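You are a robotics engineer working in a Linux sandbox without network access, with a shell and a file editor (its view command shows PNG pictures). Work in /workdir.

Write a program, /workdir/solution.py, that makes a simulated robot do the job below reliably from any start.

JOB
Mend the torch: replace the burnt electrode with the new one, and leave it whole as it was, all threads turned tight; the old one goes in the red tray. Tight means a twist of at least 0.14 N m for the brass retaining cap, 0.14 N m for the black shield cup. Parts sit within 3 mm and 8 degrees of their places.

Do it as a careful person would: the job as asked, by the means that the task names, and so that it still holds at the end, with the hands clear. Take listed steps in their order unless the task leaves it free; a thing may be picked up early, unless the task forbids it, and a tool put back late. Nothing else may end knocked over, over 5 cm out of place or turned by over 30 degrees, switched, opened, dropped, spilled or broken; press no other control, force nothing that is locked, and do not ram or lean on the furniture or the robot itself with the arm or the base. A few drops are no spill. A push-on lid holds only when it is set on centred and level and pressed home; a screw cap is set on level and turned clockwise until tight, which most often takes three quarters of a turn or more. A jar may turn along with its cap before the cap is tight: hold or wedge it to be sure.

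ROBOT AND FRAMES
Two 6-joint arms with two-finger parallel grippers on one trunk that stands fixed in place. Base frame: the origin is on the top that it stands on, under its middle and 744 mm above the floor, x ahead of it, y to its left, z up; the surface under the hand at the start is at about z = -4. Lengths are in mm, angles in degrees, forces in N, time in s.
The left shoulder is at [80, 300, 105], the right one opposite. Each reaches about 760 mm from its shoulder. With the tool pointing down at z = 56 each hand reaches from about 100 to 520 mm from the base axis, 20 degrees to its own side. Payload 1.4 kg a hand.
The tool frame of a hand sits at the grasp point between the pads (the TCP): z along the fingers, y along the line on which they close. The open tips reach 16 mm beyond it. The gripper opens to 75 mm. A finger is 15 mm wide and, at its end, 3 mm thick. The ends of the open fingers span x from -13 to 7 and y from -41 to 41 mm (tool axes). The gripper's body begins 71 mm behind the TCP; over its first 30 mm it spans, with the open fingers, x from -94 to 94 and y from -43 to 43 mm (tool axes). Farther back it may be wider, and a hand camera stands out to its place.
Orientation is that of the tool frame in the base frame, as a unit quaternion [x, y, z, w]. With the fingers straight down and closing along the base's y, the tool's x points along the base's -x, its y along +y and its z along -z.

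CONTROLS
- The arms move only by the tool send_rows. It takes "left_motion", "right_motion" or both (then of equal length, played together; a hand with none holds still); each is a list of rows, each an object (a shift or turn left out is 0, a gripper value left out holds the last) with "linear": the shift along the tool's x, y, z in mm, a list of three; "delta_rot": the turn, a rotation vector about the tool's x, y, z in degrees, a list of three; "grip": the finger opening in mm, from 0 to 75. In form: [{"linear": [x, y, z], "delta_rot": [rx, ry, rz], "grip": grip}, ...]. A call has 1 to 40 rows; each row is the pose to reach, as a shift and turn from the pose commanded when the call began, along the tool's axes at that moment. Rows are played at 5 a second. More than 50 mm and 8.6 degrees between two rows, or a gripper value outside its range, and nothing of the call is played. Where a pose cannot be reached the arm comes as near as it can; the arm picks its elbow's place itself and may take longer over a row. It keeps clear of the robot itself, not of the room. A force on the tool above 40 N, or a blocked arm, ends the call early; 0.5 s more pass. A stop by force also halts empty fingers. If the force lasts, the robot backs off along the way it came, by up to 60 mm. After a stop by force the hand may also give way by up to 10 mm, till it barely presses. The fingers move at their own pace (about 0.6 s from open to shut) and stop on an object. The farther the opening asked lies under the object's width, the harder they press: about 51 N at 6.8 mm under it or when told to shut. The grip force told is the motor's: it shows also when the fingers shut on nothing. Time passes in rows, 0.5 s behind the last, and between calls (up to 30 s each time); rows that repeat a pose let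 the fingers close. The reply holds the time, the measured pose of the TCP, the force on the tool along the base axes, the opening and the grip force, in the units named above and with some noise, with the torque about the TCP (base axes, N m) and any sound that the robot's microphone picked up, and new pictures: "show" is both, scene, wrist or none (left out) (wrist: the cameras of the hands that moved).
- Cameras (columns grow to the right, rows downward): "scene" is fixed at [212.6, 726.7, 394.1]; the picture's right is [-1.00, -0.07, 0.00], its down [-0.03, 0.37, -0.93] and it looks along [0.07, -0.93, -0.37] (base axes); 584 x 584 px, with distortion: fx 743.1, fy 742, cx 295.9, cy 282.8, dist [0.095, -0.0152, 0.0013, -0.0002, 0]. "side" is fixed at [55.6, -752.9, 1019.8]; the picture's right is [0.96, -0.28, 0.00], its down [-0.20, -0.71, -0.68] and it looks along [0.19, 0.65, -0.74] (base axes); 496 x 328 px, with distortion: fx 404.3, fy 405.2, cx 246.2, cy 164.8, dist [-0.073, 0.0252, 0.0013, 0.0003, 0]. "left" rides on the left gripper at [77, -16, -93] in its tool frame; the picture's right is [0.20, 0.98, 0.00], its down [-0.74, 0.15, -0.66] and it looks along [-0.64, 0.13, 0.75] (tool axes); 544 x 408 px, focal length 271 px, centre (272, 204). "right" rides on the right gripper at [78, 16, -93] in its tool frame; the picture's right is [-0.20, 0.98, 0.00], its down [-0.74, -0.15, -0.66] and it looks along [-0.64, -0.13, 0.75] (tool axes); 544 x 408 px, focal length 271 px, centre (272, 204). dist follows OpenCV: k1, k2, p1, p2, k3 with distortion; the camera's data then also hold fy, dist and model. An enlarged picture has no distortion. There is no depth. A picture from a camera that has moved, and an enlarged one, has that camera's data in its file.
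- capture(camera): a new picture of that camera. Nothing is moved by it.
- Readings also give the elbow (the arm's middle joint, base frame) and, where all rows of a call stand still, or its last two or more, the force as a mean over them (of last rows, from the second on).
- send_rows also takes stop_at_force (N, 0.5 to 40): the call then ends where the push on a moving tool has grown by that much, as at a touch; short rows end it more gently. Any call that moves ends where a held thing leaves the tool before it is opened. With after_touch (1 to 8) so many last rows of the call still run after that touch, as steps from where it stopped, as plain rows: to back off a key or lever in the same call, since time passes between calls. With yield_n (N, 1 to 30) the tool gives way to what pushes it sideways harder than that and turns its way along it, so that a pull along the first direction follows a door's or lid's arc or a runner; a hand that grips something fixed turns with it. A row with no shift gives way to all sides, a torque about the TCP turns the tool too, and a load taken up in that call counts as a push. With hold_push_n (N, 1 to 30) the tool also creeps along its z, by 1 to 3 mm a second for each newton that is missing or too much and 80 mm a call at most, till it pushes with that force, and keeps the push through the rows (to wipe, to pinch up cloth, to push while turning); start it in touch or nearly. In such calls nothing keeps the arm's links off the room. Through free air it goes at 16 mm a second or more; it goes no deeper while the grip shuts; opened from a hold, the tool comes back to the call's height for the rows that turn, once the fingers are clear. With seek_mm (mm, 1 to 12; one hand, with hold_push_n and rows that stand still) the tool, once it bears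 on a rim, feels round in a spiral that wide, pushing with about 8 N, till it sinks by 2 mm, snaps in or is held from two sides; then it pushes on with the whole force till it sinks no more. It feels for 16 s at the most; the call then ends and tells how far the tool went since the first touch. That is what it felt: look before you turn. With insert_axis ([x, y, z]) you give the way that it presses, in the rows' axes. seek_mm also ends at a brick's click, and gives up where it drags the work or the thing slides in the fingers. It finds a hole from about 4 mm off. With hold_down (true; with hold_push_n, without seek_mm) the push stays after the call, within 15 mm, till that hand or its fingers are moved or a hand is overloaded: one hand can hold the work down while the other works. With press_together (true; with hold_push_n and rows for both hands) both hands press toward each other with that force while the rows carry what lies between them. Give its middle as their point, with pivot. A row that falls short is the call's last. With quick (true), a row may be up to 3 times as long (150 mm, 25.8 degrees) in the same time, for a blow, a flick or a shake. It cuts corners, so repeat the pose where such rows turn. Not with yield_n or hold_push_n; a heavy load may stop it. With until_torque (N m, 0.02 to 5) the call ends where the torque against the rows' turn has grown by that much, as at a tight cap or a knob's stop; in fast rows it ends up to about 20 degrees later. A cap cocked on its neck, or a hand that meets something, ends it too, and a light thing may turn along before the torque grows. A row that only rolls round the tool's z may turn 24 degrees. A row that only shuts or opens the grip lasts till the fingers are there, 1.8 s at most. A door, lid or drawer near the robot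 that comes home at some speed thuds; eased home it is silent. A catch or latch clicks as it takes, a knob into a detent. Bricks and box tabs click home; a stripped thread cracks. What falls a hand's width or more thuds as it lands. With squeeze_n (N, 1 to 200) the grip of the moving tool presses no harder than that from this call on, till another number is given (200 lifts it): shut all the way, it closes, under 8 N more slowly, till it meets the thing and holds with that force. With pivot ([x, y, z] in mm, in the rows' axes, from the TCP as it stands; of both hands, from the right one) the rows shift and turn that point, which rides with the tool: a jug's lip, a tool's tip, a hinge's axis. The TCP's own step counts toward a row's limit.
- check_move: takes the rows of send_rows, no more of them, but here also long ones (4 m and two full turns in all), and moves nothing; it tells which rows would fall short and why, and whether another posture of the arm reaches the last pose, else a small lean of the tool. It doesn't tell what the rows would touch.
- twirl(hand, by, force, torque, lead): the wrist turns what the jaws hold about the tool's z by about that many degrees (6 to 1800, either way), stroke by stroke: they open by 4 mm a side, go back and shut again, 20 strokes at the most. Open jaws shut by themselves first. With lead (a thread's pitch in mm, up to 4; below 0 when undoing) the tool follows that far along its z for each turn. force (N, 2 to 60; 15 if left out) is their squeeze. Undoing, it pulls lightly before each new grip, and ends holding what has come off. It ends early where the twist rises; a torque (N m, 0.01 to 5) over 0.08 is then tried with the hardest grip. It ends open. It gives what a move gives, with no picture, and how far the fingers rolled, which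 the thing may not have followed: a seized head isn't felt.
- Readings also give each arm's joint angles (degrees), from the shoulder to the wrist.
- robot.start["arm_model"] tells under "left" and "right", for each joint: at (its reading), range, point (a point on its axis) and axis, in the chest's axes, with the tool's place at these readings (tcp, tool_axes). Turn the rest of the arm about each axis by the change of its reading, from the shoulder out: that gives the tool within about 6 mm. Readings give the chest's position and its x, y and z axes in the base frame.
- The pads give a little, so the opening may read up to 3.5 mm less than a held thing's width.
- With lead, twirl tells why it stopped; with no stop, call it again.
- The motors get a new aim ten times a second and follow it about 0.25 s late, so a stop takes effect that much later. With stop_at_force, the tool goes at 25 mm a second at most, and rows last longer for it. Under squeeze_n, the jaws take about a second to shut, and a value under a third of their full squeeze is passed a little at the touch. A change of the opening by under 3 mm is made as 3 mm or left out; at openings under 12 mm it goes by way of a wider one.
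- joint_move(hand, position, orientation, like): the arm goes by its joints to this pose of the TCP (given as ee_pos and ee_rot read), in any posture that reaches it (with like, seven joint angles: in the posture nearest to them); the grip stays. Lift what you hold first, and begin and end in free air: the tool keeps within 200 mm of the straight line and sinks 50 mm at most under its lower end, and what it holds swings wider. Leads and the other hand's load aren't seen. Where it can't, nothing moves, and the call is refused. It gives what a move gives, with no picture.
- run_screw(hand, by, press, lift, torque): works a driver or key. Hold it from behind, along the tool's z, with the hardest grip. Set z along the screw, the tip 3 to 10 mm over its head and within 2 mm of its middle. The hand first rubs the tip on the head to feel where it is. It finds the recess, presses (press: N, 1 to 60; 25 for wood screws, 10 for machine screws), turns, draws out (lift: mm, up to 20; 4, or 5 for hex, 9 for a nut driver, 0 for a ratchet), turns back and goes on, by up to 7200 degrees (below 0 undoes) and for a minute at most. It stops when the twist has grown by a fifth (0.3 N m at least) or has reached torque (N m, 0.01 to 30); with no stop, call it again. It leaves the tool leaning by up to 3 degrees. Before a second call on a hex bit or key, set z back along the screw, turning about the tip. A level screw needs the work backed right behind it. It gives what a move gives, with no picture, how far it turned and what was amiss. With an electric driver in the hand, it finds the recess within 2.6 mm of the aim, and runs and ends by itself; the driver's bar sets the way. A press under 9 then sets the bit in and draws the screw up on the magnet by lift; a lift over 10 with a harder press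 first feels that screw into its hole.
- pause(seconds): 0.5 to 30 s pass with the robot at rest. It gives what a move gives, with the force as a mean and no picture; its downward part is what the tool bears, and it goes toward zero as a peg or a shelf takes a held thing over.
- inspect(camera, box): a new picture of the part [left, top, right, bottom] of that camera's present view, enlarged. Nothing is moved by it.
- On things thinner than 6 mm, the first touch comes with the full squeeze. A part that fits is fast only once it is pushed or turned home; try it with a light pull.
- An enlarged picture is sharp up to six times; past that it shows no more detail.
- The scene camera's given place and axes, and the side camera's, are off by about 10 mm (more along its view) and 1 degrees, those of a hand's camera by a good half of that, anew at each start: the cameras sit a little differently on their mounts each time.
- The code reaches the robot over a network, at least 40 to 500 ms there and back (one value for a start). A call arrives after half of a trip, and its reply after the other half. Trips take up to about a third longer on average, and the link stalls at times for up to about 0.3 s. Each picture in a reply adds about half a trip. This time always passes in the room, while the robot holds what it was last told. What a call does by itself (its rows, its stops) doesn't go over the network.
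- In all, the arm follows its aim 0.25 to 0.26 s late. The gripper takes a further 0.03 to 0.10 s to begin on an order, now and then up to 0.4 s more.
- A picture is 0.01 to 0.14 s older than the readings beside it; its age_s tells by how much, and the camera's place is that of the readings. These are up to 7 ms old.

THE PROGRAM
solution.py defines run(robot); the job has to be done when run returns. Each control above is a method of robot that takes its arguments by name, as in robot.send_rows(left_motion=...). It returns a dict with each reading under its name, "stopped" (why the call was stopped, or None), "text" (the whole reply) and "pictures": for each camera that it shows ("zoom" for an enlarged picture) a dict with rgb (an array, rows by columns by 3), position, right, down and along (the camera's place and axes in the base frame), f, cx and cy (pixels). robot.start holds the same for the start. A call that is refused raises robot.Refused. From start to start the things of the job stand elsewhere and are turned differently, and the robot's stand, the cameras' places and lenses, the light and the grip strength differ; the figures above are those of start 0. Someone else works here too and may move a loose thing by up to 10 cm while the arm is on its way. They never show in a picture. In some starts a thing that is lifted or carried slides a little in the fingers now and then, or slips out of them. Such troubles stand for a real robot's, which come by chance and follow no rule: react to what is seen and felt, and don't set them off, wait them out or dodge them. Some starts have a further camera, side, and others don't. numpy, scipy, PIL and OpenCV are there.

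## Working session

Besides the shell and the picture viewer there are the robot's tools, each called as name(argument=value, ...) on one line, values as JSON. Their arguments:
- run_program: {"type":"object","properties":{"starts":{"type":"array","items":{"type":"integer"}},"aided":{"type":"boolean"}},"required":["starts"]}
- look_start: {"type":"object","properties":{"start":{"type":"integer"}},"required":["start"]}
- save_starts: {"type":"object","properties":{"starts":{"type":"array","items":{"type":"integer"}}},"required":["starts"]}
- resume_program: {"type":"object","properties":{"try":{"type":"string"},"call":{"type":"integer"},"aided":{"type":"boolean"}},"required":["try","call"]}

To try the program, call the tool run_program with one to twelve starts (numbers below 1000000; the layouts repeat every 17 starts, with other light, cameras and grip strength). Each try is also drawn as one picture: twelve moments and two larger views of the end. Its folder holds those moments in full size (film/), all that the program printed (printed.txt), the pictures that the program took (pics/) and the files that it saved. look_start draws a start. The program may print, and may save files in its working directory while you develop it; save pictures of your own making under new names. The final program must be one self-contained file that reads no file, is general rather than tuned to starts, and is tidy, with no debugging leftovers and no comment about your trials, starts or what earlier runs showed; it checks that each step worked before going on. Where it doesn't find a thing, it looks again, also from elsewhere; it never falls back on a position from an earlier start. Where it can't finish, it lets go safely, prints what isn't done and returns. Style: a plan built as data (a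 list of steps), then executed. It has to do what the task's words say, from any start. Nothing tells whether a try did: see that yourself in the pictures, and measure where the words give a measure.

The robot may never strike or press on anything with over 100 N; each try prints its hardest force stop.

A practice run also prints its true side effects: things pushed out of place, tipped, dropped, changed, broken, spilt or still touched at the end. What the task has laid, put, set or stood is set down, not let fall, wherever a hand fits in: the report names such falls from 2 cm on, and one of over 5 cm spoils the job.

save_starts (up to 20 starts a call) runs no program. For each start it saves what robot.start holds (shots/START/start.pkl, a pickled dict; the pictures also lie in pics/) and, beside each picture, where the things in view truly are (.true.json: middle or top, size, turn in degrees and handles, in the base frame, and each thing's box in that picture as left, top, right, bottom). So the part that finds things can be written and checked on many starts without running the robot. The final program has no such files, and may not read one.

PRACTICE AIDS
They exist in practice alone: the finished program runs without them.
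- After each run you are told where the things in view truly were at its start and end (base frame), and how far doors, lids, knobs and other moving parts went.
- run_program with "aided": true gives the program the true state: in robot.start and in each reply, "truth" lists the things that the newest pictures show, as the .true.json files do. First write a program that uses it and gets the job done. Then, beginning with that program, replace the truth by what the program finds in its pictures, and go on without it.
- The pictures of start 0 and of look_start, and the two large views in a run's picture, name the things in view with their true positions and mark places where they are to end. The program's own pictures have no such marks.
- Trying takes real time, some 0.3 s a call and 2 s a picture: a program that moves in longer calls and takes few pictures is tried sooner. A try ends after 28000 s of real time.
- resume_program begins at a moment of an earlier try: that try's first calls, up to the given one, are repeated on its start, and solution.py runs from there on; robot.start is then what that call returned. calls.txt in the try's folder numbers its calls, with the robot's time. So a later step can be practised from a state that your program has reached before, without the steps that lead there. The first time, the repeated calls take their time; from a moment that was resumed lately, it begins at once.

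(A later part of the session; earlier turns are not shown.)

View /workdir/v/a.png

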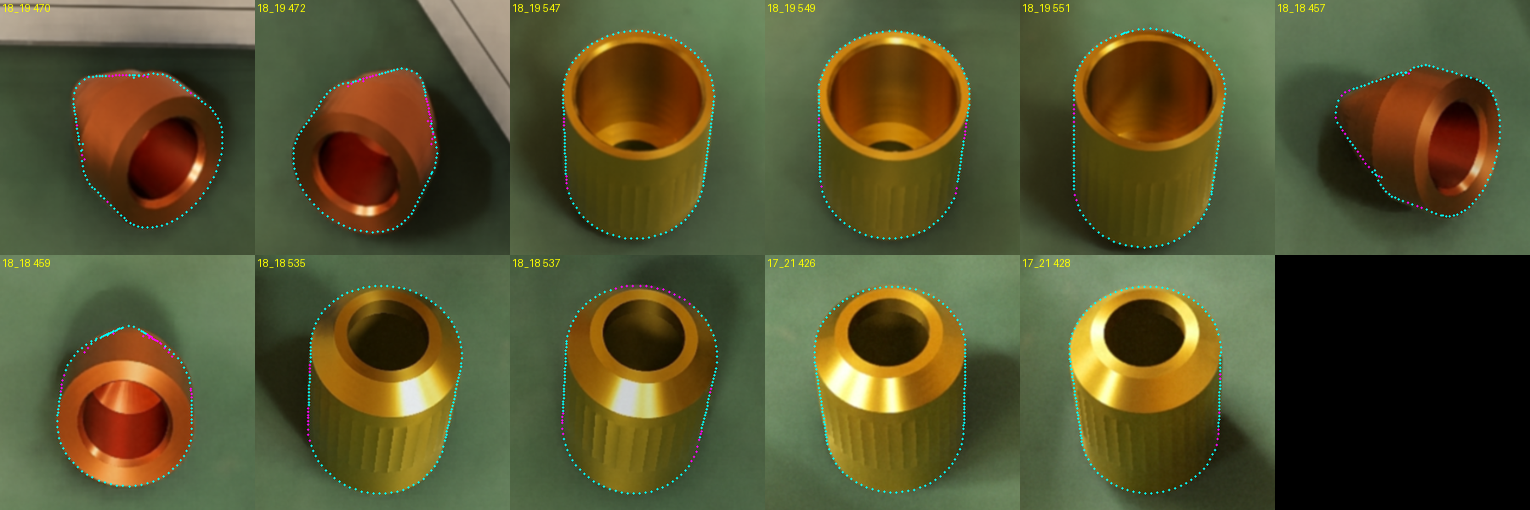

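```bash
cd /workdir && wc -l src/*.py dev/hook.py && cat mk.sh && cat src/1_geometry.py
```

```text
  260 src/1_geometry.py
  225 src/2_vision.py
  271 src/3_arm.py
  320 src/4_bench.py
  435 src/5_job.py
  108 dev/hook.py
 1619 total
# usage: mk.sh final | mk.sh [extra python line]
cd /workdir
cat src/[1-9]_*.py > solution.py
if [ "$1" != final ]; then cat dev/hook.py >> solution.py; echo "_UPTO = 99" >> solution.py; echo "$1" >> solution.py; fi
python3 -c "import solution"
"""Mend the plasma torch: take it apart, swap the electrode and put it together again.

Lengths are in mm and angles in degrees. Poses are 4 x 4 matrices in the bench frame, which lies
close to the base frame but has z = 0 on the table top. Both arms are calibrated against the
torch, which is bolted down, and all things are measured by their outlines in the hand cameras.
"""
import itertools

import cv2
import numpy as np
from numpy.linalg import inv, norm
from scipy import ndimage
from scipy.optimize import least_squares
from scipy.spatial import cKDTree
from scipy.spatial.transform import Rotation


class Setback(Exception):
    """A step did not have its effect; it may be tried again."""


# ------------------------------------------------------------------------------------ geometry

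UP = np.array([0.0, 0.0, 1.0])
LEVEL = np.eye(3)


def first(option):
    return option[0]


def turn(vector):
    return cv2.Rodrigues(np.radians(np.asarray(vector, float)))[0]


def turn_vector(rotation):
    return np.degrees(Rotation.from_matrix(rotation).as_rotvec())


def pose(rotation, position):
    result = np.eye(4)
    result[:3, :3], result[:3, 3] = rotation, position
    return result


def shifted(frame, shift):
    return pose(frame[:3, :3], frame[:3, 3] + shift)


def to_world(frame, points):
    return np.asarray(points) @ frame[:3, :3].T + frame[:3, 3]


def to_local(frame, points):
    return (np.asarray(points) - frame[:3, 3]) @ frame[:3, :3]


def difference(frame, reference, pivot=(0, 0, 0)):
    """The turn and the shift of the pivot that lead from the reference to the frame."""
    return np.r_[turn_vector(frame[:3, :3] @ reference[:3, :3].T),
                 to_world(frame, pivot) - to_world(reference, pivot)]


def displaced(frame, change, pivot=(0, 0, 0)):
    """The inverse of difference."""
    rotation = turn(change[:3]) @ frame[:3, :3]
    return pose(rotation, to_world(frame, pivot) + change[3:] - rotation @ pivot)


def unit(vectors):
    return vectors / (norm(vectors, axis=-1, keepdims=True) + 1e-12)


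def bearing(vector):
    return np.degrees(np.arctan2(vector[1], vector[0]))


def toward(heading):
    return turn(UP * heading)[:, 0]


def swing(start, end):
    """The shortest rotation that takes one direction to another."""
    axis = np.cross(start, end) + [1e-9, 0, 0]
    return turn(unit(axis) * np.degrees(np.arctan2(norm(axis), np.dot(start, end))))


def lean(frame):
    return np.degrees(np.arccos(np.clip(frame[2, 2], -1, 1)))


def aim(heading, pitch, roll=0):
    """Fingers down, leaning forward by pitch toward the heading, the camera trailing."""
    return turn(UP * heading) @ turn([0, 180 - pitch, 0]) @ turn(UP * roll)


# -------------------------------------------------------------------------------------- shapes

class Solid:
    """A profile of (radius, height) of one colour, swept round a point or round a rectangle."""

    def __init__(self, colour, profile, core=(0, 0), at=(0, 0)):
        self.colour, self.core, self.at = colour, np.array(core), np.array(at)
        self.radii, self.heights = np.array(profile, float).T
        around = np.radians(np.arange(3, 360, 6))
        ring = np.c_[np.cos(around), np.sin(around)]
        rings = [np.c_[self.at + np.sign(ring) * self.core * (r > 0) + r * ring, np.full(len(ring), z)]
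                 for r, z in [(0, profile[0][1]), *profile, (0, profile[-1][1])]]
        self.mesh = np.array(rings)
        self.beside = np.roll(self.mesh, -1, axis=1)
        self.normals = unit(np.cross(self.beside[1:] - self.mesh[:-1], self.mesh[1:] - self.beside[:-1]))

    def contains(self, points):
        out = norm(np.maximum(abs(points[..., :2] - self.at) - self.core, 0), axis=-1)
        return out < np.interp(points[..., 2], self.heights, self.radii, 0, 0)

    def outline(self, eye, spacing):
        """Evenly spaced points of the outline as seen from the eye, their outward normals, and
        whether the surface there is seen edge-on, so that it mirrors what lies behind it."""
        facing = np.sum(self.normals * unit(eye - self.mesh[:-1]), axis=2)
        faces = np.dstack([self.normals, facing])
        rims = np.dstack([self.mesh[1:-1], self.beside[1:-1], faces[:-1], faces[1:]])
        sides = np.dstack([self.mesh[:-1], self.mesh[1:], np.roll(faces, 1, axis=1), faces])
        edges = np.vstack([rims, sides]).reshape(-1, 14)
        edges = edges[edges[:, 9] * edges[:, 13] < 0]
        ends = np.r_[0, np.cumsum(norm(edges[:, 3:6] - edges[:, :3], axis=1))]
        where = np.interp(np.arange(spacing / 2, ends[-1] - 1e-6, spacing), ends, np.arange(len(ends)))
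        edges, share = edges[where.astype(int)], where[:, None] % 1
        points = edges[:, :3] * (1 - share) + edges[:, 3:6] * share
        normals = unit(edges[:, 6:9] * abs(edges[:, 13:]) + edges[:, 10:13] * abs(edges[:, 9:10]))
        sight = unit(eye - points)[:, None] * np.arange(-30, 31, 2)[:, None]
        outer = ~self.contains((points + 0.7 * normals)[:, None] + sight).any(axis=1)
        return points[outer], normals[outer], edges[outer][:, [9, 13]].max(axis=1) < 0.3


class Thing:
    """A rigid group of solids. Its frame lies in the middle of its foot; pose is None if unknown."""

    def __init__(self, name, solids):
        self.name, self.solids, self.pose, self.astray = name, solids, None, False
        corners = np.vstack([solid.mesh.reshape(-1, 3) for solid in solids])
        self.height = corners[:, 2].max()
        self.radius = norm(corners[:, :2], axis=1).max()
        self.middle = UP * self.height / 2
        self.spacing = np.clip(self.radius / 12, 1, 3)
        step = np.clip(self.radius / 4, 3, 7)
        across = np.linspace(-0.98, 0.98, 2 * int(self.radius / step) + 1) * self.radius
        levels = np.linspace(0.1, self.height - 0.1, int(self.height / step) + 2)
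        grid = np.stack(np.meshgrid(across, across, levels), axis=-1).reshape(-1, 3)
        self.cloud = np.vstack([grid[self.contains(grid)], corners[::5]])

    @property
    def centre(self):
        return to_world(self.pose, self.middle)

    def contains(self, points):
        return np.any([solid.contains(points) for solid in self.solids], axis=0)

    def resting_turns(self):
        return [turn(UP * heading) for heading in range(0, 180, 10)]


class Part(Thing):
    """A round part of the torch.

    seat is the height of its foot on the torch, hold the height over the foot at which it is
    gripped, and thread how much higher it rests before it is screwed down.
    """

    def __init__(self, name, solids, seat, hold, thread=0.0, reversible=False):
        super().__init__(name, solids)
        self.seat, self.hold, self.thread, self.reversible = seat, hold, thread, reversible
        self.width = 2 * self.radius
        self.opening = min(75, self.width + 24)

    def resting_turns(self):
        lying = [swing(UP, toward(heading)) for heading in range(0, 360, 20)]
        return [LEVEL, *lying] + ([] if self.reversible else [turn([180, 0, 0])])

    def ways_to_rest(self, place, cost=0):
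        """Targets (cost, pose) for standing or laying it at the place. From upside down it is laid aslant."""
        flat = 112 if lean(self.pose) > 135 else 90
        tilts = [0 * UP] + [flat * toward(heading) for heading in range(0, 360, 30)]
        frames = [pose(turn(tilt), place - turn(tilt) @ self.middle) for tilt in tilts]
        return [(cost + lean(frame) / 10, shifted(frame, UP * (place[2] - to_world(frame, self.cloud)[:, 2].min())))
                for frame in frames]

    def slides(self):
        """Its pose in the fingers, and poses into which it may have slid."""
        return [shifted(self.pose, -UP * slide) for slide in np.arange(0, self.height - self.hold + 3, 7)]


def make_things():
    screws = [Solid('steel', [(4.55, 8), (4.55, 11.3), (3.85, 12)], at=(x, y))
              for x in (-40, 40) for y in (-24, 24)]
    stand = [Solid('blue', [(0.5, 0), (1.5, 1), (1.5, 7), (0.5, 8)], core=(48.2, 33.35)),
             Solid('blue', [(28, 8), (28, 30.7), (27, 31.7)]),
             Solid('brown', [(23, 31.7), (23, 61), (22, 62)]), *screws]
    spigot = Solid('brass', [(19.8, 62), (19.8, 73), (18.8, 74), (13.8, 74.01), (13.8, 83), (12.8, 84)])
    electrode = [(4.35, 0), (4.65, 0.3), (4.65, 11.8), (6.25, 11.81), (6.25, 35.5), (4.2, 39.9)]

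    def cup(z):
        return [Solid('black', [(23.7, z + 0.3), (23.6, z + 47.1), (17.5, z + 57)]),
                Solid('copper', [(16.85, z + 57), (6.6, z + 67.8)])]

    return {
        'whole torch': Thing('torch', stand + cup(62)),
        'torch': Thing('torch', stand + [spigot]),
        'tray': Thing('red tray', [Solid('red', [(6, 0), (8.9, 3), (10.5, 22.7), (9.3, 24.2)], core=(44.2, 29.6))]),
        'burnt': Part('burnt electrode', [Solid('brown', electrode)], seat=72, hold=24),
        'new': Part('new electrode', [Solid('copper', electrode)], seat=72, hold=24),
        'ring': Part('swirl ring', [Solid('cream', [(10, 0), (10.5, 0.5), (10.5, 15.5), (10, 16)])],
                     seat=84, hold=9.5, reversible=True),
        'nozzle': Part('nozzle', [Solid('copper', [(10.8, 0), (10.8, 9.4), (8.6, 9.41), (8.6, 13.8), (3.2, 24.9)])],
                       seat=100, hold=9),
        'cap': Part('retaining cap', [Solid('brass', [(17, 0), (17, 33), (12.2, 38.2)])],
                    seat=75.6, hold=15, thread=3.1),
        'cup': Part('shield cup', cup(0), seat=62, hold=25, thread=4.7),
    }


# The hand in its tool frame, as sections across z: z, least x, most x, thickness along y.
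FINGER = np.array([[-71, -80, 14, 24], [-52, -52, 14, 23], [-30, -32, 11, 14], [0, -13, 7, 5.5],
                   [16, -4, 4.5, 3]], float)
# Gripper body, wrist, and camera with its bracket, each as two opposite corners of a box.
HOUSINGS = np.array([[[-94, -52, -105], [14, 52, -71]], [[-100, -40, -260], [-5, 40, -105]],
                     [[-10, -32, -135], [94, 32, -80]]], float)
PAD = np.array([0.0, 0.0, 9.0])
# The mast between the arms: its middle line in the base frame, and heights and radii of its foot.
MAST_SPINE = ((0, 0, 0), (0, 0, 50), (-110, 0, 280))
MAST_FOOT = ((45, 62, 90, 130), (55, 40, 32, 0))


def hand_blocks(opening):
    """The corners of the convex pieces of both fingers and of the gripper body."""
    blocks = [[(x, side * (opening / 2 + y), z) for z, *span, thickness in sections
               for x in span for y in (0, thickness)]
              for sections in zip(FINGER, FINGER[1:]) for side in (-1, 1)]
    return np.array(blocks + [list(itertools.product(*HOUSINGS[0].T))])


def hand_gaps(points, opening):
    """How far points in the tool frame are from the hand; the housings count as 8 mm bigger."""
    x, y, z = points.T
    least, most, thickness = (np.interp(z, FINGER[:, 0], FINGER[:, k]) for k in (1, 2, 3))
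    y = abs(y) - opening / 2
    outside = np.c_[np.maximum(least - x, x - most), np.maximum(-y, y - thickness),
                    np.maximum(FINGER[0, 0] - z, z - FINGER[-1, 0])]
    gaps = norm(np.maximum(outside, 0), axis=1)
    for low, high in HOUSINGS:
        gaps = np.minimum(gaps, norm(points - np.clip(points, low, high), axis=1) - 8)
    return gaps


def lowest_point(tool, opening):
    """The height of the hand's lowest corner; the housings count as 8 mm bigger."""
    corners = [corner for box in HOUSINGS for corner in itertools.product(*box.T)]
    return min(to_world(tool, hand_blocks(opening))[..., 2].min(), to_world(tool, corners)[:, 2].min() - 8)
```

```bash
cd /workdir && cat src/2_vision.py
```

```text
# -------------------------------------------------------------------------------------- vision

TABLE_RGB = np.array([98, 120, 81], np.float32)
# Hue, saturation and value of each colour, each as the four corners of a trapezoid.
ANY = (-999, -998, 998, 999)
COLOURS = {
    'red': ((-30, -20, 8, 13), (0.45, 0.6, 2, 3), (25, 40, 998, 999)),
    'copper': ((6, 11, 28, 34), (0.5, 0.68, 2, 3), (35, 60, 998, 999)),
    'brass': ((28, 34, 60, 72), (0.45, 0.62, 2, 3), (25, 45, 998, 999)),
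    'brown': ((2, 9, 32, 45), (0.18, 0.3, 0.62, 0.75), (12, 22, 140, 190)),
    'cream': (ANY, (-2, -1, 0.45, 0.62), (60, 105, 998, 999)),
    'black': (ANY, (-2, -1, 0.28, 0.4), (-2, -1, 100, 135)),
    'finger': (ANY, (-2, -1, 0.5, 0.65), (-2, -1, 100, 135)),
}
# Where a line of sight is tested, before and behind a point, for what hides it or blends with it.
SIGHT_STEPS = np.r_[np.geomspace(1.5, 170, 36), -np.geomspace(1.5, 80, 24)][:, None]
# How wide a band along a shiny outline may take on the colour of its background.
MIRROR_BAND = 0.5


def white_balance(pictures):
    """Gains that give the table its usual colour in these pictures of one camera."""
    pixels = np.vstack([picture['rgb'][::4, ::4].reshape(-1, 3) for picture in pictures]).astype(np.float32)
    table = pixels[pixels[:, 1] > 1.03 * pixels[:, [0, 2]].max(axis=1)]
    return TABLE_RGB / np.median(table, axis=0) if len(table) > 500 else np.ones(3, np.float32)


class View:
    """A picture of a hand camera with its place in the bench frame."""

    def __init__(self, picture, gains, camera, hands):
        self.camera, self.focal = camera, picture['f']
        self.centre = np.array([picture['cx'], picture['cy']]) - 0.5
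        self.rgb = cv2.GaussianBlur(picture['rgb'].astype(np.float32), (0, 0), 0.7) * gains
        self.shades = {}
        self.clear = np.ones(self.rgb.shape[:2], np.float32)
        for block in (block for tool, opening in hands for block in to_world(tool, hand_blocks(opening))):
            if self.depth(block).min() > 5:
                cv2.fillConvexPoly(self.clear, cv2.convexHull(self.project(block).round().astype(np.int32)), 0)

    @property
    def eye(self):
        return self.camera[:3, 3]

    def depth(self, points):
        return to_local(self.camera, points)[..., 2]

    def project(self, points):
        local = to_local(self.camera, points)
        return local[..., :2] / np.maximum(local[..., 2:], 1) * self.focal + self.centre

    def hit(self, pixel, height):
        """Where the line of sight through the pixel comes down to that height."""
        ray = self.camera[:3, :3] @ np.r_[(pixel - self.centre) / self.focal, 1]
        return self.eye + ray * (height - self.eye[2]) / min(ray[2], -1e-3)

    def shade(self, colour):
        """For each pixel, from 0 to 1, how well it has that colour."""
        if colour not in self.shades:
            red, green, blue = cv2.split(self.rgb)
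            if colour == 'blue':
                shade = ((blue - np.maximum(red, green)) / (blue + green + 10) + 0.04) / 0.14
            elif colour == 'green':
                shade = np.min([(green - np.maximum(red, blue)) / (green + 15) / 0.06,
                                (green - (red + blue) / 2 - 3) / 4, (205 - red) / 20], axis=0)
            elif colour == 'steel':
                shade = 1 - self.shade('blue')
            else:
                hue, saturation, value = cv2.split(cv2.cvtColor(self.rgb, cv2.COLOR_RGB2HSV))
                channels = ((hue + 60) % 360 - 60, saturation * value / (value + 4), value)
                shade = np.min([np.interp(channel, corners, (0, 1, 1, 0))
                                for channel, corners in zip(channels, COLOURS[colour])], axis=0)
                shade = np.minimum(shade, 1 - self.shade('green'))
            self.shades[colour] = np.clip(shade, 0, 1).astype(np.float32)
        return self.shades[colour]

    def outlines(self, thing, frame, others=()):
        """For each solid of the thing in that pose: its colour and the outline that is in sight."""
        for solid in thing.solids:
            points, normals, glancing = solid.outline(to_local(frame, self.eye), thing.spacing)
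            points, normals = to_world(frame, points), normals @ frame[:3, :3].T
            band = points[:, None] + normals[:, None] * [[-1.5], [0], [1]]
            seen = sample(self.clear, self.project(band)).min(axis=1) > 0.99
            sight = (points + 0.7 * normals)[:, None] + unit(self.eye - points)[:, None] * SIGHT_STEPS
            for other, place in [(thing, frame)] + [(other, other.pose) for other in others]:
                local = to_local(place, sight)
                if (norm(local[..., :2], axis=2) < other.radius).any():
                    for piece in other.solids:
                        matters = (SIGHT_STEPS[:, 0] > 0) | (piece.colour == solid.colour)
                        seen &= ~piece.contains(local[:, matters]).any(axis=1)
            if seen.any():
                yield solid.colour, points[seen], normals[seen], glancing[seen]

    def edge_offsets(self, colour, points, normals, reach):
        """How far out along each normal a thing of that colour ends; NaN where it does not within reach.

        The signs of an edge are that the colour ends, that the table begins, and sheer contrast.
        """
        pixel = self.depth(points).mean() / self.focal
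        step = max(pixel / 2, reach / 30)
        flank = int(max(2.5 * pixel, 0.4 * reach, 0.7) / step)
        count = int(max(reach, 2 * pixel) / step)
        along = (np.arange(-count - flank, count + flank) + 0.5) * step
        pixels = self.project(points[:, None] + normals[:, None] * along[:, None])

        def flanks(image):
            sums = np.insert(np.cumsum(sample(image, pixels), axis=1), 0, 0, axis=1) / flank
            return np.array([sums[:, flank:-flank] - sums[:, :-2 * flank], sums[:, 2 * flank:] - sums[:, flank:-flank]])

        own, green, rgb = flanks(self.shade(colour)), flanks(self.shade('green')), np.log(flanks(self.rgb) + 12)
        signs = (np.maximum(own[0] - own[1], 0) + 0.5 * np.maximum(green[1] - green[0], 0)
                 + 0.55 * np.tanh(1.5 * norm(rgb[0] - rgb[1], axis=2)) * (1 - 0.6 * green[0]))
        best = np.argmax(signs - 0.1 * np.linspace(-1, 1, 2 * count + 1) ** 2, axis=1)
        offsets = (best - count) * step
        if colour != 'blue':
            fine = offsets[:, None] + np.linspace(-2.5, 2.5, 11) * pixel
            rgb = sample(self.rgb, self.project(points[:, None] + normals[:, None] * fine[..., None]))
            contrast = rgb[:, :1] - rgb[:, -1:]
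            inside = np.sum((rgb - rgb[:, -1:]) * contrast, axis=2) / (np.sum(contrast ** 2, axis=2) + 1)
            offsets = offsets + (np.clip(inside, 0, 1).mean(axis=1) - 0.5) * 5.5 * pixel
        return np.where((signs.max(axis=1) > 0.3) & (abs(best - count) < count), offsets, np.nan)


def sample(image, pixels):
    if not pixels.size:
        return np.zeros(pixels.shape[:-1])
    return cv2.remap(image, pixels.astype(np.float32), None, cv2.INTER_LINEAR)


class Fit:
    """The pose near a first guess at which a thing's outline lies best on the edges in the views.

    slack tells how far the guess may be off (three turns, three shifts), quality is the share of
    the outline in sight that lies on an edge, and spread the covariance of the pose.
    """

    def __init__(self, thing, views, guess, slack, others=(), reach=6.0):
        self.pose, self.quality = guess, 0.0
        prior = np.diag(1 / np.r_[slack, MIRROR_BAND] ** 2)
        for reach in np.maximum(reach * np.array([1, 0.7, 0.45, 0.25, 0.1]), 1.3):
            rows = [np.c_[np.radians(np.cross(points - to_world(self.pose, thing.middle), normals)), normals,
                          glancing, view.edge_offsets(colour, points, normals, reach), view.depth(points) / view.focal]
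                    for view in views for colour, points, normals, glancing in view.outlines(thing, self.pose, others)]
            rows = np.vstack(rows + [np.zeros((0, 9))])
            found = rows[np.isfinite(rows[:, 7])]
            if len(found) < 8:
                self.quality = 0.0
                return
            slopes, offsets, pixel = found[:, :7], found[:, 7], found[:, 8]
            pull, change = prior[:, :6] @ difference(self.pose, guess, thing.middle), np.zeros(7)
            for scale in reach * np.array([1, 0.5, 0.25, 0.2, 0.2]):
                weights = 1 / (1 + ((offsets - slopes @ change) / scale) ** 2) / (0.4 ** 2 + pixel ** 2)
                spread = inv(slopes.T * weights @ slopes + prior)
                change = spread @ (slopes.T * weights @ offsets - pull)
            self.pose, self.spread = displaced(self.pose, change[:6], thing.middle), spread[:6, :6]
            self.quality = np.sum(abs(offsets - slopes @ change) < 0.45 + 0.6 * pixel) / max(len(rows), 25)


def match(view, thing, frame, shifts, others=()):
    """The best of these shifts in the picture for the thing's outline, with its score up to 1."""
    scores, count = np.zeros(len(shifts)), 0
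    margin = np.clip(thing.radius / 8, 1.8, 4)
    for colour, points, normals, _ in view.outlines(thing, frame, others):
        inner, outer = (view.project(points + side * margin * normals)[::2] + shifts[:, None] for side in (-1, 1))
        inner, alike, table = (sample(view.shade(name) * view.clear, pixels)
                               for name, pixels in ((colour, inner), (colour, outer), ('green', outer)))
        scores += np.sum(inner * (0.75 * (1 - alike) + 0.25 * table), axis=1)
        count += inner.shape[1]
    best = np.argmax(scores)
    return scores[best] / max(count, 25), shifts[best]


def shift_grid(half_width, half_height, step):
    xs, ys = (np.arange(-(half // step), half // step + 1) * step for half in (half_width, half_height))
    return np.stack(np.meshgrid(xs, ys), axis=-1).reshape(-1, 2)


def candidates(view, thing, others=()):
    """Poses on the table in which the thing would explain a patch of its colour, best first."""
    mask = (view.shade(thing.solids[0].colour) * view.clear > 0.5).astype(np.uint8)
    mask = cv2.morphologyEx(mask, cv2.MORPH_OPEN, np.ones((3, 3)))
    mask = cv2.morphologyEx(mask, cv2.MORPH_CLOSE, np.ones((5, 5)))
    anchor = UP * thing.solids[0].heights.max() / 2
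    found = []
    for left, top, width, height, area in cv2.connectedComponentsWithStats(mask)[2][1:]:
        middle = np.array([left + width / 2, top + height / 2])
        pixel = view.depth(view.hit(middle, anchor[2])) / view.focal
        if pixel * view.focal > 650 or area * pixel ** 2 < 0.35 * thing.radius ** 2 + 25:
            continue
        step = max(1, 1.2 * thing.spacing / pixel, max(width, height) / 50)
        shifts, options = shift_grid(width / 2, height / 2, step), []
        for rotation in thing.resting_turns():
            level = -((thing.cloud - anchor) @ rotation[2]).min()
            frame = pose(rotation, view.hit(middle, level) - rotation @ anchor)
            score, shift = match(view, thing, frame, shifts, others)
            options.append((score, pose(rotation, view.hit(middle + shift, level) - rotation @ anchor)))
        found.append(sorted(options, key=lambda option: -option[0]))
    return sorted(found, key=lambda options: -options[0][0])


def fingertips(opening):
    return np.array([[4.5, side * (opening / 2 + 1.3), 15.5] for side in (-1, 1)])


def find_fingertips(view, tool, opening):
    """Pairs of a fingertip in the tool frame and the direction in which the camera sees it."""
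    labels = ndimage.label(ndimage.binary_opening(view.shade('finger') > 0.5, iterations=2))[0]
    rows, columns = np.nonzero(np.isin(labels, labels[-1][labels[-1] > 0]))
    dark = np.c_[columns, rows]
    tips = fingertips(opening)
    expected = view.project(to_world(tool, tips))
    roots = view.project(to_world(tool, tips * [1, 1 + 8 / opening, -1]))
    for tip, pixel, other, root in zip(tips, expected, expected[::-1], roots):
        away = norm(dark - pixel, axis=1)
        near = dark[(away < 0.17 * view.focal) & (away < norm(dark - other, axis=1))]
        if len(near):
            along = unit(pixel - root)
            reach = near @ along
            apex = near[reach > reach.max() - view.focal / 135].mean(axis=0)
            apex += along * (reach.max() + 0.3 - apex @ along)
            beyond = apex + view.focal / 60 * np.array([[toward(bearing(along) + side)[:2] for side in (-60, 0, 60)]])
            if norm(apex - pixel) < 0.16 * view.focal and sample(view.shade('green'), beyond).min() > 0.5:
                yield tip, (apex - view.centre) / view.focal
```

```bash
cd /workdir && cat src/3_arm.py
```

```text
# ---------------------------------------------------------------------------------------- arms

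JOINTS = [0, 1, 3, 4, 5, 6]
HAND_CENTRE = (-40, 0, -90)
# What calibration finds, and how large it may be: the turn and shift of the arm's foot, the
# offsets of the joints, their sag under the hand's weight, the turn and shift of the camera.
ERROR_SIZES = np.r_[1.5, 1.5, 8, 40, 40, 12, [3.0] * 6, [0.25] * 6, [0.7] * 3, [7.0] * 3]
ARM_SCATTER = np.diag([0.1, 0.1, 0.1, 0.3, 0.3, 0.3]) ** 2


def picture_pose(picture):
    axes = np.c_[picture['right'], picture['down'], picture['along']]
    return pose(Rotation.from_matrix(axes).as_matrix(), picture['position'])


class Chain:
    """The kinematics by which the robot reckons its readings and its rows."""

    def __init__(self, model, chest):
        self.home = np.array(model['at'])[JOINTS]
        self.low, self.high = np.array(model['range'])[JOINTS].T + [[1], [-1]]
        self.points = to_world(chest, np.array(model['point'])[JOINTS])
        self.axes = unit(np.array(model['axis'])[JOINTS]) @ chest[:3, :3].T
        self.tool = chest @ pose(Rotation.from_matrix(np.transpose(model['tool_axes'])).as_matrix(), model['tcp'])
        self.twists = np.zeros((6, 4, 4))
        self.twists[:, :3, :3] = np.cross(np.eye(3), self.axes[:, None])
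        self.twists[:, :3, 3] = np.cross(self.points, self.axes)

    def links(self, joints):
        turns = np.radians(joints - self.home)[:, None, None]
        steps = np.eye(4) + np.sin(turns) * self.twists + (1 - np.cos(turns)) * (self.twists @ self.twists)
        return np.array(list(itertools.accumulate(steps, np.matmul)))

    def forward(self, joints):
        return self.links(joints)[-1] @ self.tool

    def jacobian(self, joints, point=(0, 0, 0)):
        links = self.links(joints)
        axes = np.einsum('nij,nj->ni', links[:, :3, :3], self.axes)
        origins = np.einsum('nij,nj->ni', links[:, :3, :3], self.points) + links[:, :3, 3]
        return np.c_[axes, np.radians(np.cross(axes, to_world(links[-1] @ self.tool, point) - origins))].T

    def solve(self, target, joints, forward):
        """The joint angles near the given ones that come nearest the target, and by what they miss it."""
        weights = np.array([2.0, 2, 2, 1, 1, 1])
        for _ in range(30):
            miss = difference(target, forward(joints)) * weights
            slopes = self.jacobian(joints) * weights[:, None]
            for _ in range(2):
                step = np.linalg.solve(slopes.T @ slopes + 0.01 * np.eye(6), slopes.T @ miss)
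                slopes = slopes * ~np.where(step > 0, joints >= self.high, joints <= self.low)
            if abs(step).max() < 0.003:
                break
            joints = np.clip(joints + step * min(1, 30 / abs(step).max()), self.low, self.high)
        return joints, norm(miss)

    def clears_body(self, joints):
        """Whether the hand keeps off the arm's own foot and upper arm, and off the robot's mast."""
        links = self.links(joints)
        shoulder, elbow = to_world(links[0], self.points[1]), to_world(links[1], self.points[2])
        bones = (self.points[0] * [1, 1, 0], shoulder), (shoulder, elbow), MAST_SPINE[:2], MAST_SPINE[1:]
        body = np.vstack([np.linspace(*ends, 12) for ends in bones])
        return hand_gaps(to_local(links[-1] @ self.tool, body), 50).min() > 52

    def angles_of(self, reading, joints):
        """Refines joint readings by a finer reading of the tool's pose."""
        for _ in range(2):
            miss = difference(reading, self.forward(joints))
            joints = joints + np.linalg.lstsq(self.jacobian(joints), miss, rcond=1e-3)[0]
        return joints


class Calibration:
    """Where tool and camera truly are at given joint readings, learnt from the camera's pictures."""

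    def __init__(self, chain, mount):
        self.chain, self.mount = chain, mount
        self.errors = np.zeros(len(ERROR_SIZES))
        self.sightings, self.tips = [], []

    @property
    def foot(self):
        return displaced(np.eye(4), self.errors[:6], self.chain.points[0])

    def tool(self, joints):
        levers = self.chain.jacobian(joints, HAND_CENTRE)[5]
        return self.foot @ self.chain.forward(joints + self.errors[6:12] + self.errors[12:18] * levers)

    @property
    def true_mount(self):
        return displaced(self.mount, self.errors[18:])

    def camera(self, joints):
        return self.tool(joints) @ self.true_mount

    def add_sighting(self, joints, fit):
        weight = np.linalg.cholesky(inv(fit.spread + ARM_SCATTER)).T
        self.sightings.append((joints, inv(self.camera(joints)) @ fit.pose, weight))

    def update(self, torch):
        def residuals(scaled):
            self.errors = scaled * ERROR_SIZES
            parts = [weight @ difference(self.camera(joints) @ seen, torch.pose, torch.middle)
                     for joints, seen, weight in self.sightings]
            for tip, direction in self.tips:
                local = to_local(self.true_mount, tip)
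                parts.append((local[:2] - direction * local[2]) / 0.25)
            return np.concatenate([part / (1 + part @ part / 10) ** 0.4 for part in parts] + [scaled])

        self.errors = least_squares(residuals, self.errors / ERROR_SIZES, ftol=1e-4, max_nfev=25).x * ERROR_SIZES


class Arm:
    """Moves one hand in the bench frame and takes pictures with its camera."""

    def __init__(self, robot, hand):
        start = robot.start
        self.robot, self.hand, self.side = robot, hand, 1 if hand == 'left' else -1
        self.chain = Chain(start['arm_model'][hand], pose(np.transpose(start['chest axes']), start['chest position']))
        self.model = Calibration(self.chain, None)
        self.lens, self.gains = None, np.ones(3, np.float32)
        self.load = self.grasp = None
        self.read(start)
        self.goal = self.joints

    def read(self, reply):
        self.reading = pose(Rotation.from_quat(reply[self.hand + '_ee_rot']).as_matrix(), reply[self.hand + '_ee_pos'])
        self.joints = self.chain.angles_of(self.reading, np.array(reply[self.hand + '_joint angles'])[JOINTS])
        self.opening, self.grip = reply[self.hand + '_gripper_width'], reply[self.hand + '_grip_force']
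        self.force = np.array(reply[self.hand + '_ft_force'])
        self.twist = reply[self.hand + '_wrist_torque'][2]
        if self.load:
            self.load.pose = self.tool @ self.grasp

    @property
    def tool(self):
        return self.model.tool(self.joints)

    @property
    def shoulder(self):
        return to_world(self.model.foot, self.chain.points[0]) * [1, 1, 0]

    def heading(self, point):
        return bearing(point - self.shoulder)

    def distance(self, point):
        return norm((point - self.shoulder)[:2])

    def solve(self, tool, near=None):
        """Joint angles for that pose of the tool and whether they reach it."""
        if near is None:
            near = self.chain.home.copy()
            home = self.heading(self.model.tool(near)[:3, 3])
            near[0] += (self.heading(tool[:3, 3]) - home) * self.chain.axes[0, 2]
        joints, miss = self.chain.solve(tool, near, self.model.tool)
        return joints, miss < 0.3 and self.chain.clears_body(joints)

    def play(self, path, opening=None, **options):
        """Goes through the joint angles, one a row, and comes to rest. False if it was stopped."""
        path = list(path) + [path[-1]] * 2
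        for begin in range(0, len(path), 40):
            chunk, origin = path[begin:begin + 40], inv(self.chain.forward(self.goal))
            steps = [origin @ self.chain.forward(joints) for joints in chunk]
            grip = {} if opening is None else {'grip': float(opening)}
            rows = [{'linear': step[:3, 3].tolist(), 'delta_rot': turn_vector(step[:3, :3]).tolist(), **grip}
                    for step in steps]
            reply = self.robot.send_rows(**{self.hand + '_motion': rows}, **options)
            self.read(reply)
            lag = norm(difference(self.reading, self.chain.forward(chunk[-1]))[3:])
            given_up = reply['stopped'] or (lag > 20 and norm(self.force) < 12)
            self.goal = self.joints if given_up else chunk[-1]
            self.check_load()
            if given_up or lag > 20:
                return False
        return True

    def check_load(self):
        if self.load and self.grip < 5:
            self.read(self.robot.pause(seconds=1))
        if self.load and self.opening < 4:
            part, self.load = self.load, None
            part.astray = True
            raise Setback(f'the {part.name} has slipped out of the fingers')

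    def sweep(self, stops, opening=None):
        """Goes by the joints through free air, from one set of angles to the next."""
        path = []
        for start, end in zip([self.goal] + stops, stops):
            frames = [self.chain.forward(joints) for joints in np.linspace(start, end, 13)]
            steps = np.array([difference(*pair) for pair in zip(frames, frames[1:])]).reshape(12, 2, 3)
            count = int(12 * (norm(steps, axis=2) / [7, 30]).max() + 0.99)
            path += list(np.linspace(start, end, count + 1)[1:])
        if not self.play(path or stops[-1:], opening):
            raise Setback(f'the {self.hand} arm was stopped on its way')

    def follow(self, tools, **options):
        path = [self.goal]
        for tool in tools:
            path.append(self.solve(tool, path[-1])[0])
        return self.play(path[1:], **options)

    def push(self, tool, pace=12, **options):
        """Moves the command straight to that pose, wherever the hand itself has got to."""
        start = self.model.tool(self.goal)
        change = difference(tool, start)
        count = int(max(norm(change[:3]) / 6, norm(change[3:]) / pace)) + 1
        return self.follow([displaced(start, change * (k + 1) / count) for k in range(count)], **options)

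    def move(self, tool, within=3.0, **options):
        """Moves straight through free air, making up for the soft joints' lag until it is there."""
        for gain in (1, 0.8, 0.5):
            self.goal = self.goal + gain * (self.joints - self.goal)
            if not self.push(tool, **options):
                break
            miss = difference(tool, self.tool)
            if norm(miss) < within:
                return
            if norm(miss[3:]) > 9:
                break
        if norm(difference(tool, self.tool)) > 4:
            raise Setback(f'the {self.hand} hand was held up')

    def lower(self, tool):
        """Feels its way down to a little under that pose; tells how far over it the hand came to bear."""
        start, rest = self.model.tool(self.goal), self.force[2]
        height = self.tool[2, 3]
        drop = height - tool[2, 3]
        for depth in np.r_[np.linspace(0, drop - 1, int(max(drop, 0) / 4) + 2)[1:], drop + 1.5, drop + 3, drop + 5]:
            free = self.push(shifted(start, -UP * depth), pace=3)
            lag = depth - (height - self.tool[2, 3])
            if not free:
                break
            if lag > 1.8 and self.force[2] - rest > 3:
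                self.push(shifted(start, -UP * (depth - lag + 1)), pace=3)
                break
        return self.tool[2, 3] - tool[2, 3]

    def shut(self, part, squeeze):
        self.play([self.goal], opening=0, squeeze_n=squeeze)
        if not 0.6 * part.width < self.opening < part.width + 2.5:
            raise Setback(f'the fingers shut to {self.opening:.0f} mm, not on the {part.name}')

    def release(self, opening):
        self.load = None
        self.play([self.goal], opening=opening)

    def picture(self, point=None, radius=None):
        """The whole picture, or one enlarged on the ball of that radius round the point."""
        if point is None:
            picture = self.lens = self.robot.capture(camera=self.hand)['pictures'][self.hand]
        else:
            picture = self.robot.inspect(camera=self.hand, box=self.box(point, radius))['pictures']['zoom']
        if self.model.mount is None:
            self.model.mount = inv(self.reading) @ picture_pose(picture)
        joints = self.chain.angles_of(picture_pose(picture) @ inv(self.model.mount), self.joints)
        return {**picture, 'joints': joints, 'opening': self.opening}

    def box(self, point, radius):
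        size = np.array(self.lens['rgb'].shape[1::-1])
        local = to_local(self.model.camera(self.joints), point)
        scale = self.lens['f'] / max(local[2], 30)
        half = size / 2 * np.clip(2 * radius * scale * norm(local) / max(local[2], 30) / size[1], 1 / 6, 1)
        middle = np.clip(local[:2] * scale + [self.lens['cx'], self.lens['cy']], half, size - half)
        return np.r_[middle - half, middle + half].round().astype(int).tolist()

    def view(self, picture, *in_sight):
        hands = [(self.model.tool(picture['joints']), picture['opening'])]
        hands += [(arm.tool, arm.opening) for arm in in_sight]
        return View(picture, self.gains, self.model.camera(picture['joints']), hands)
```

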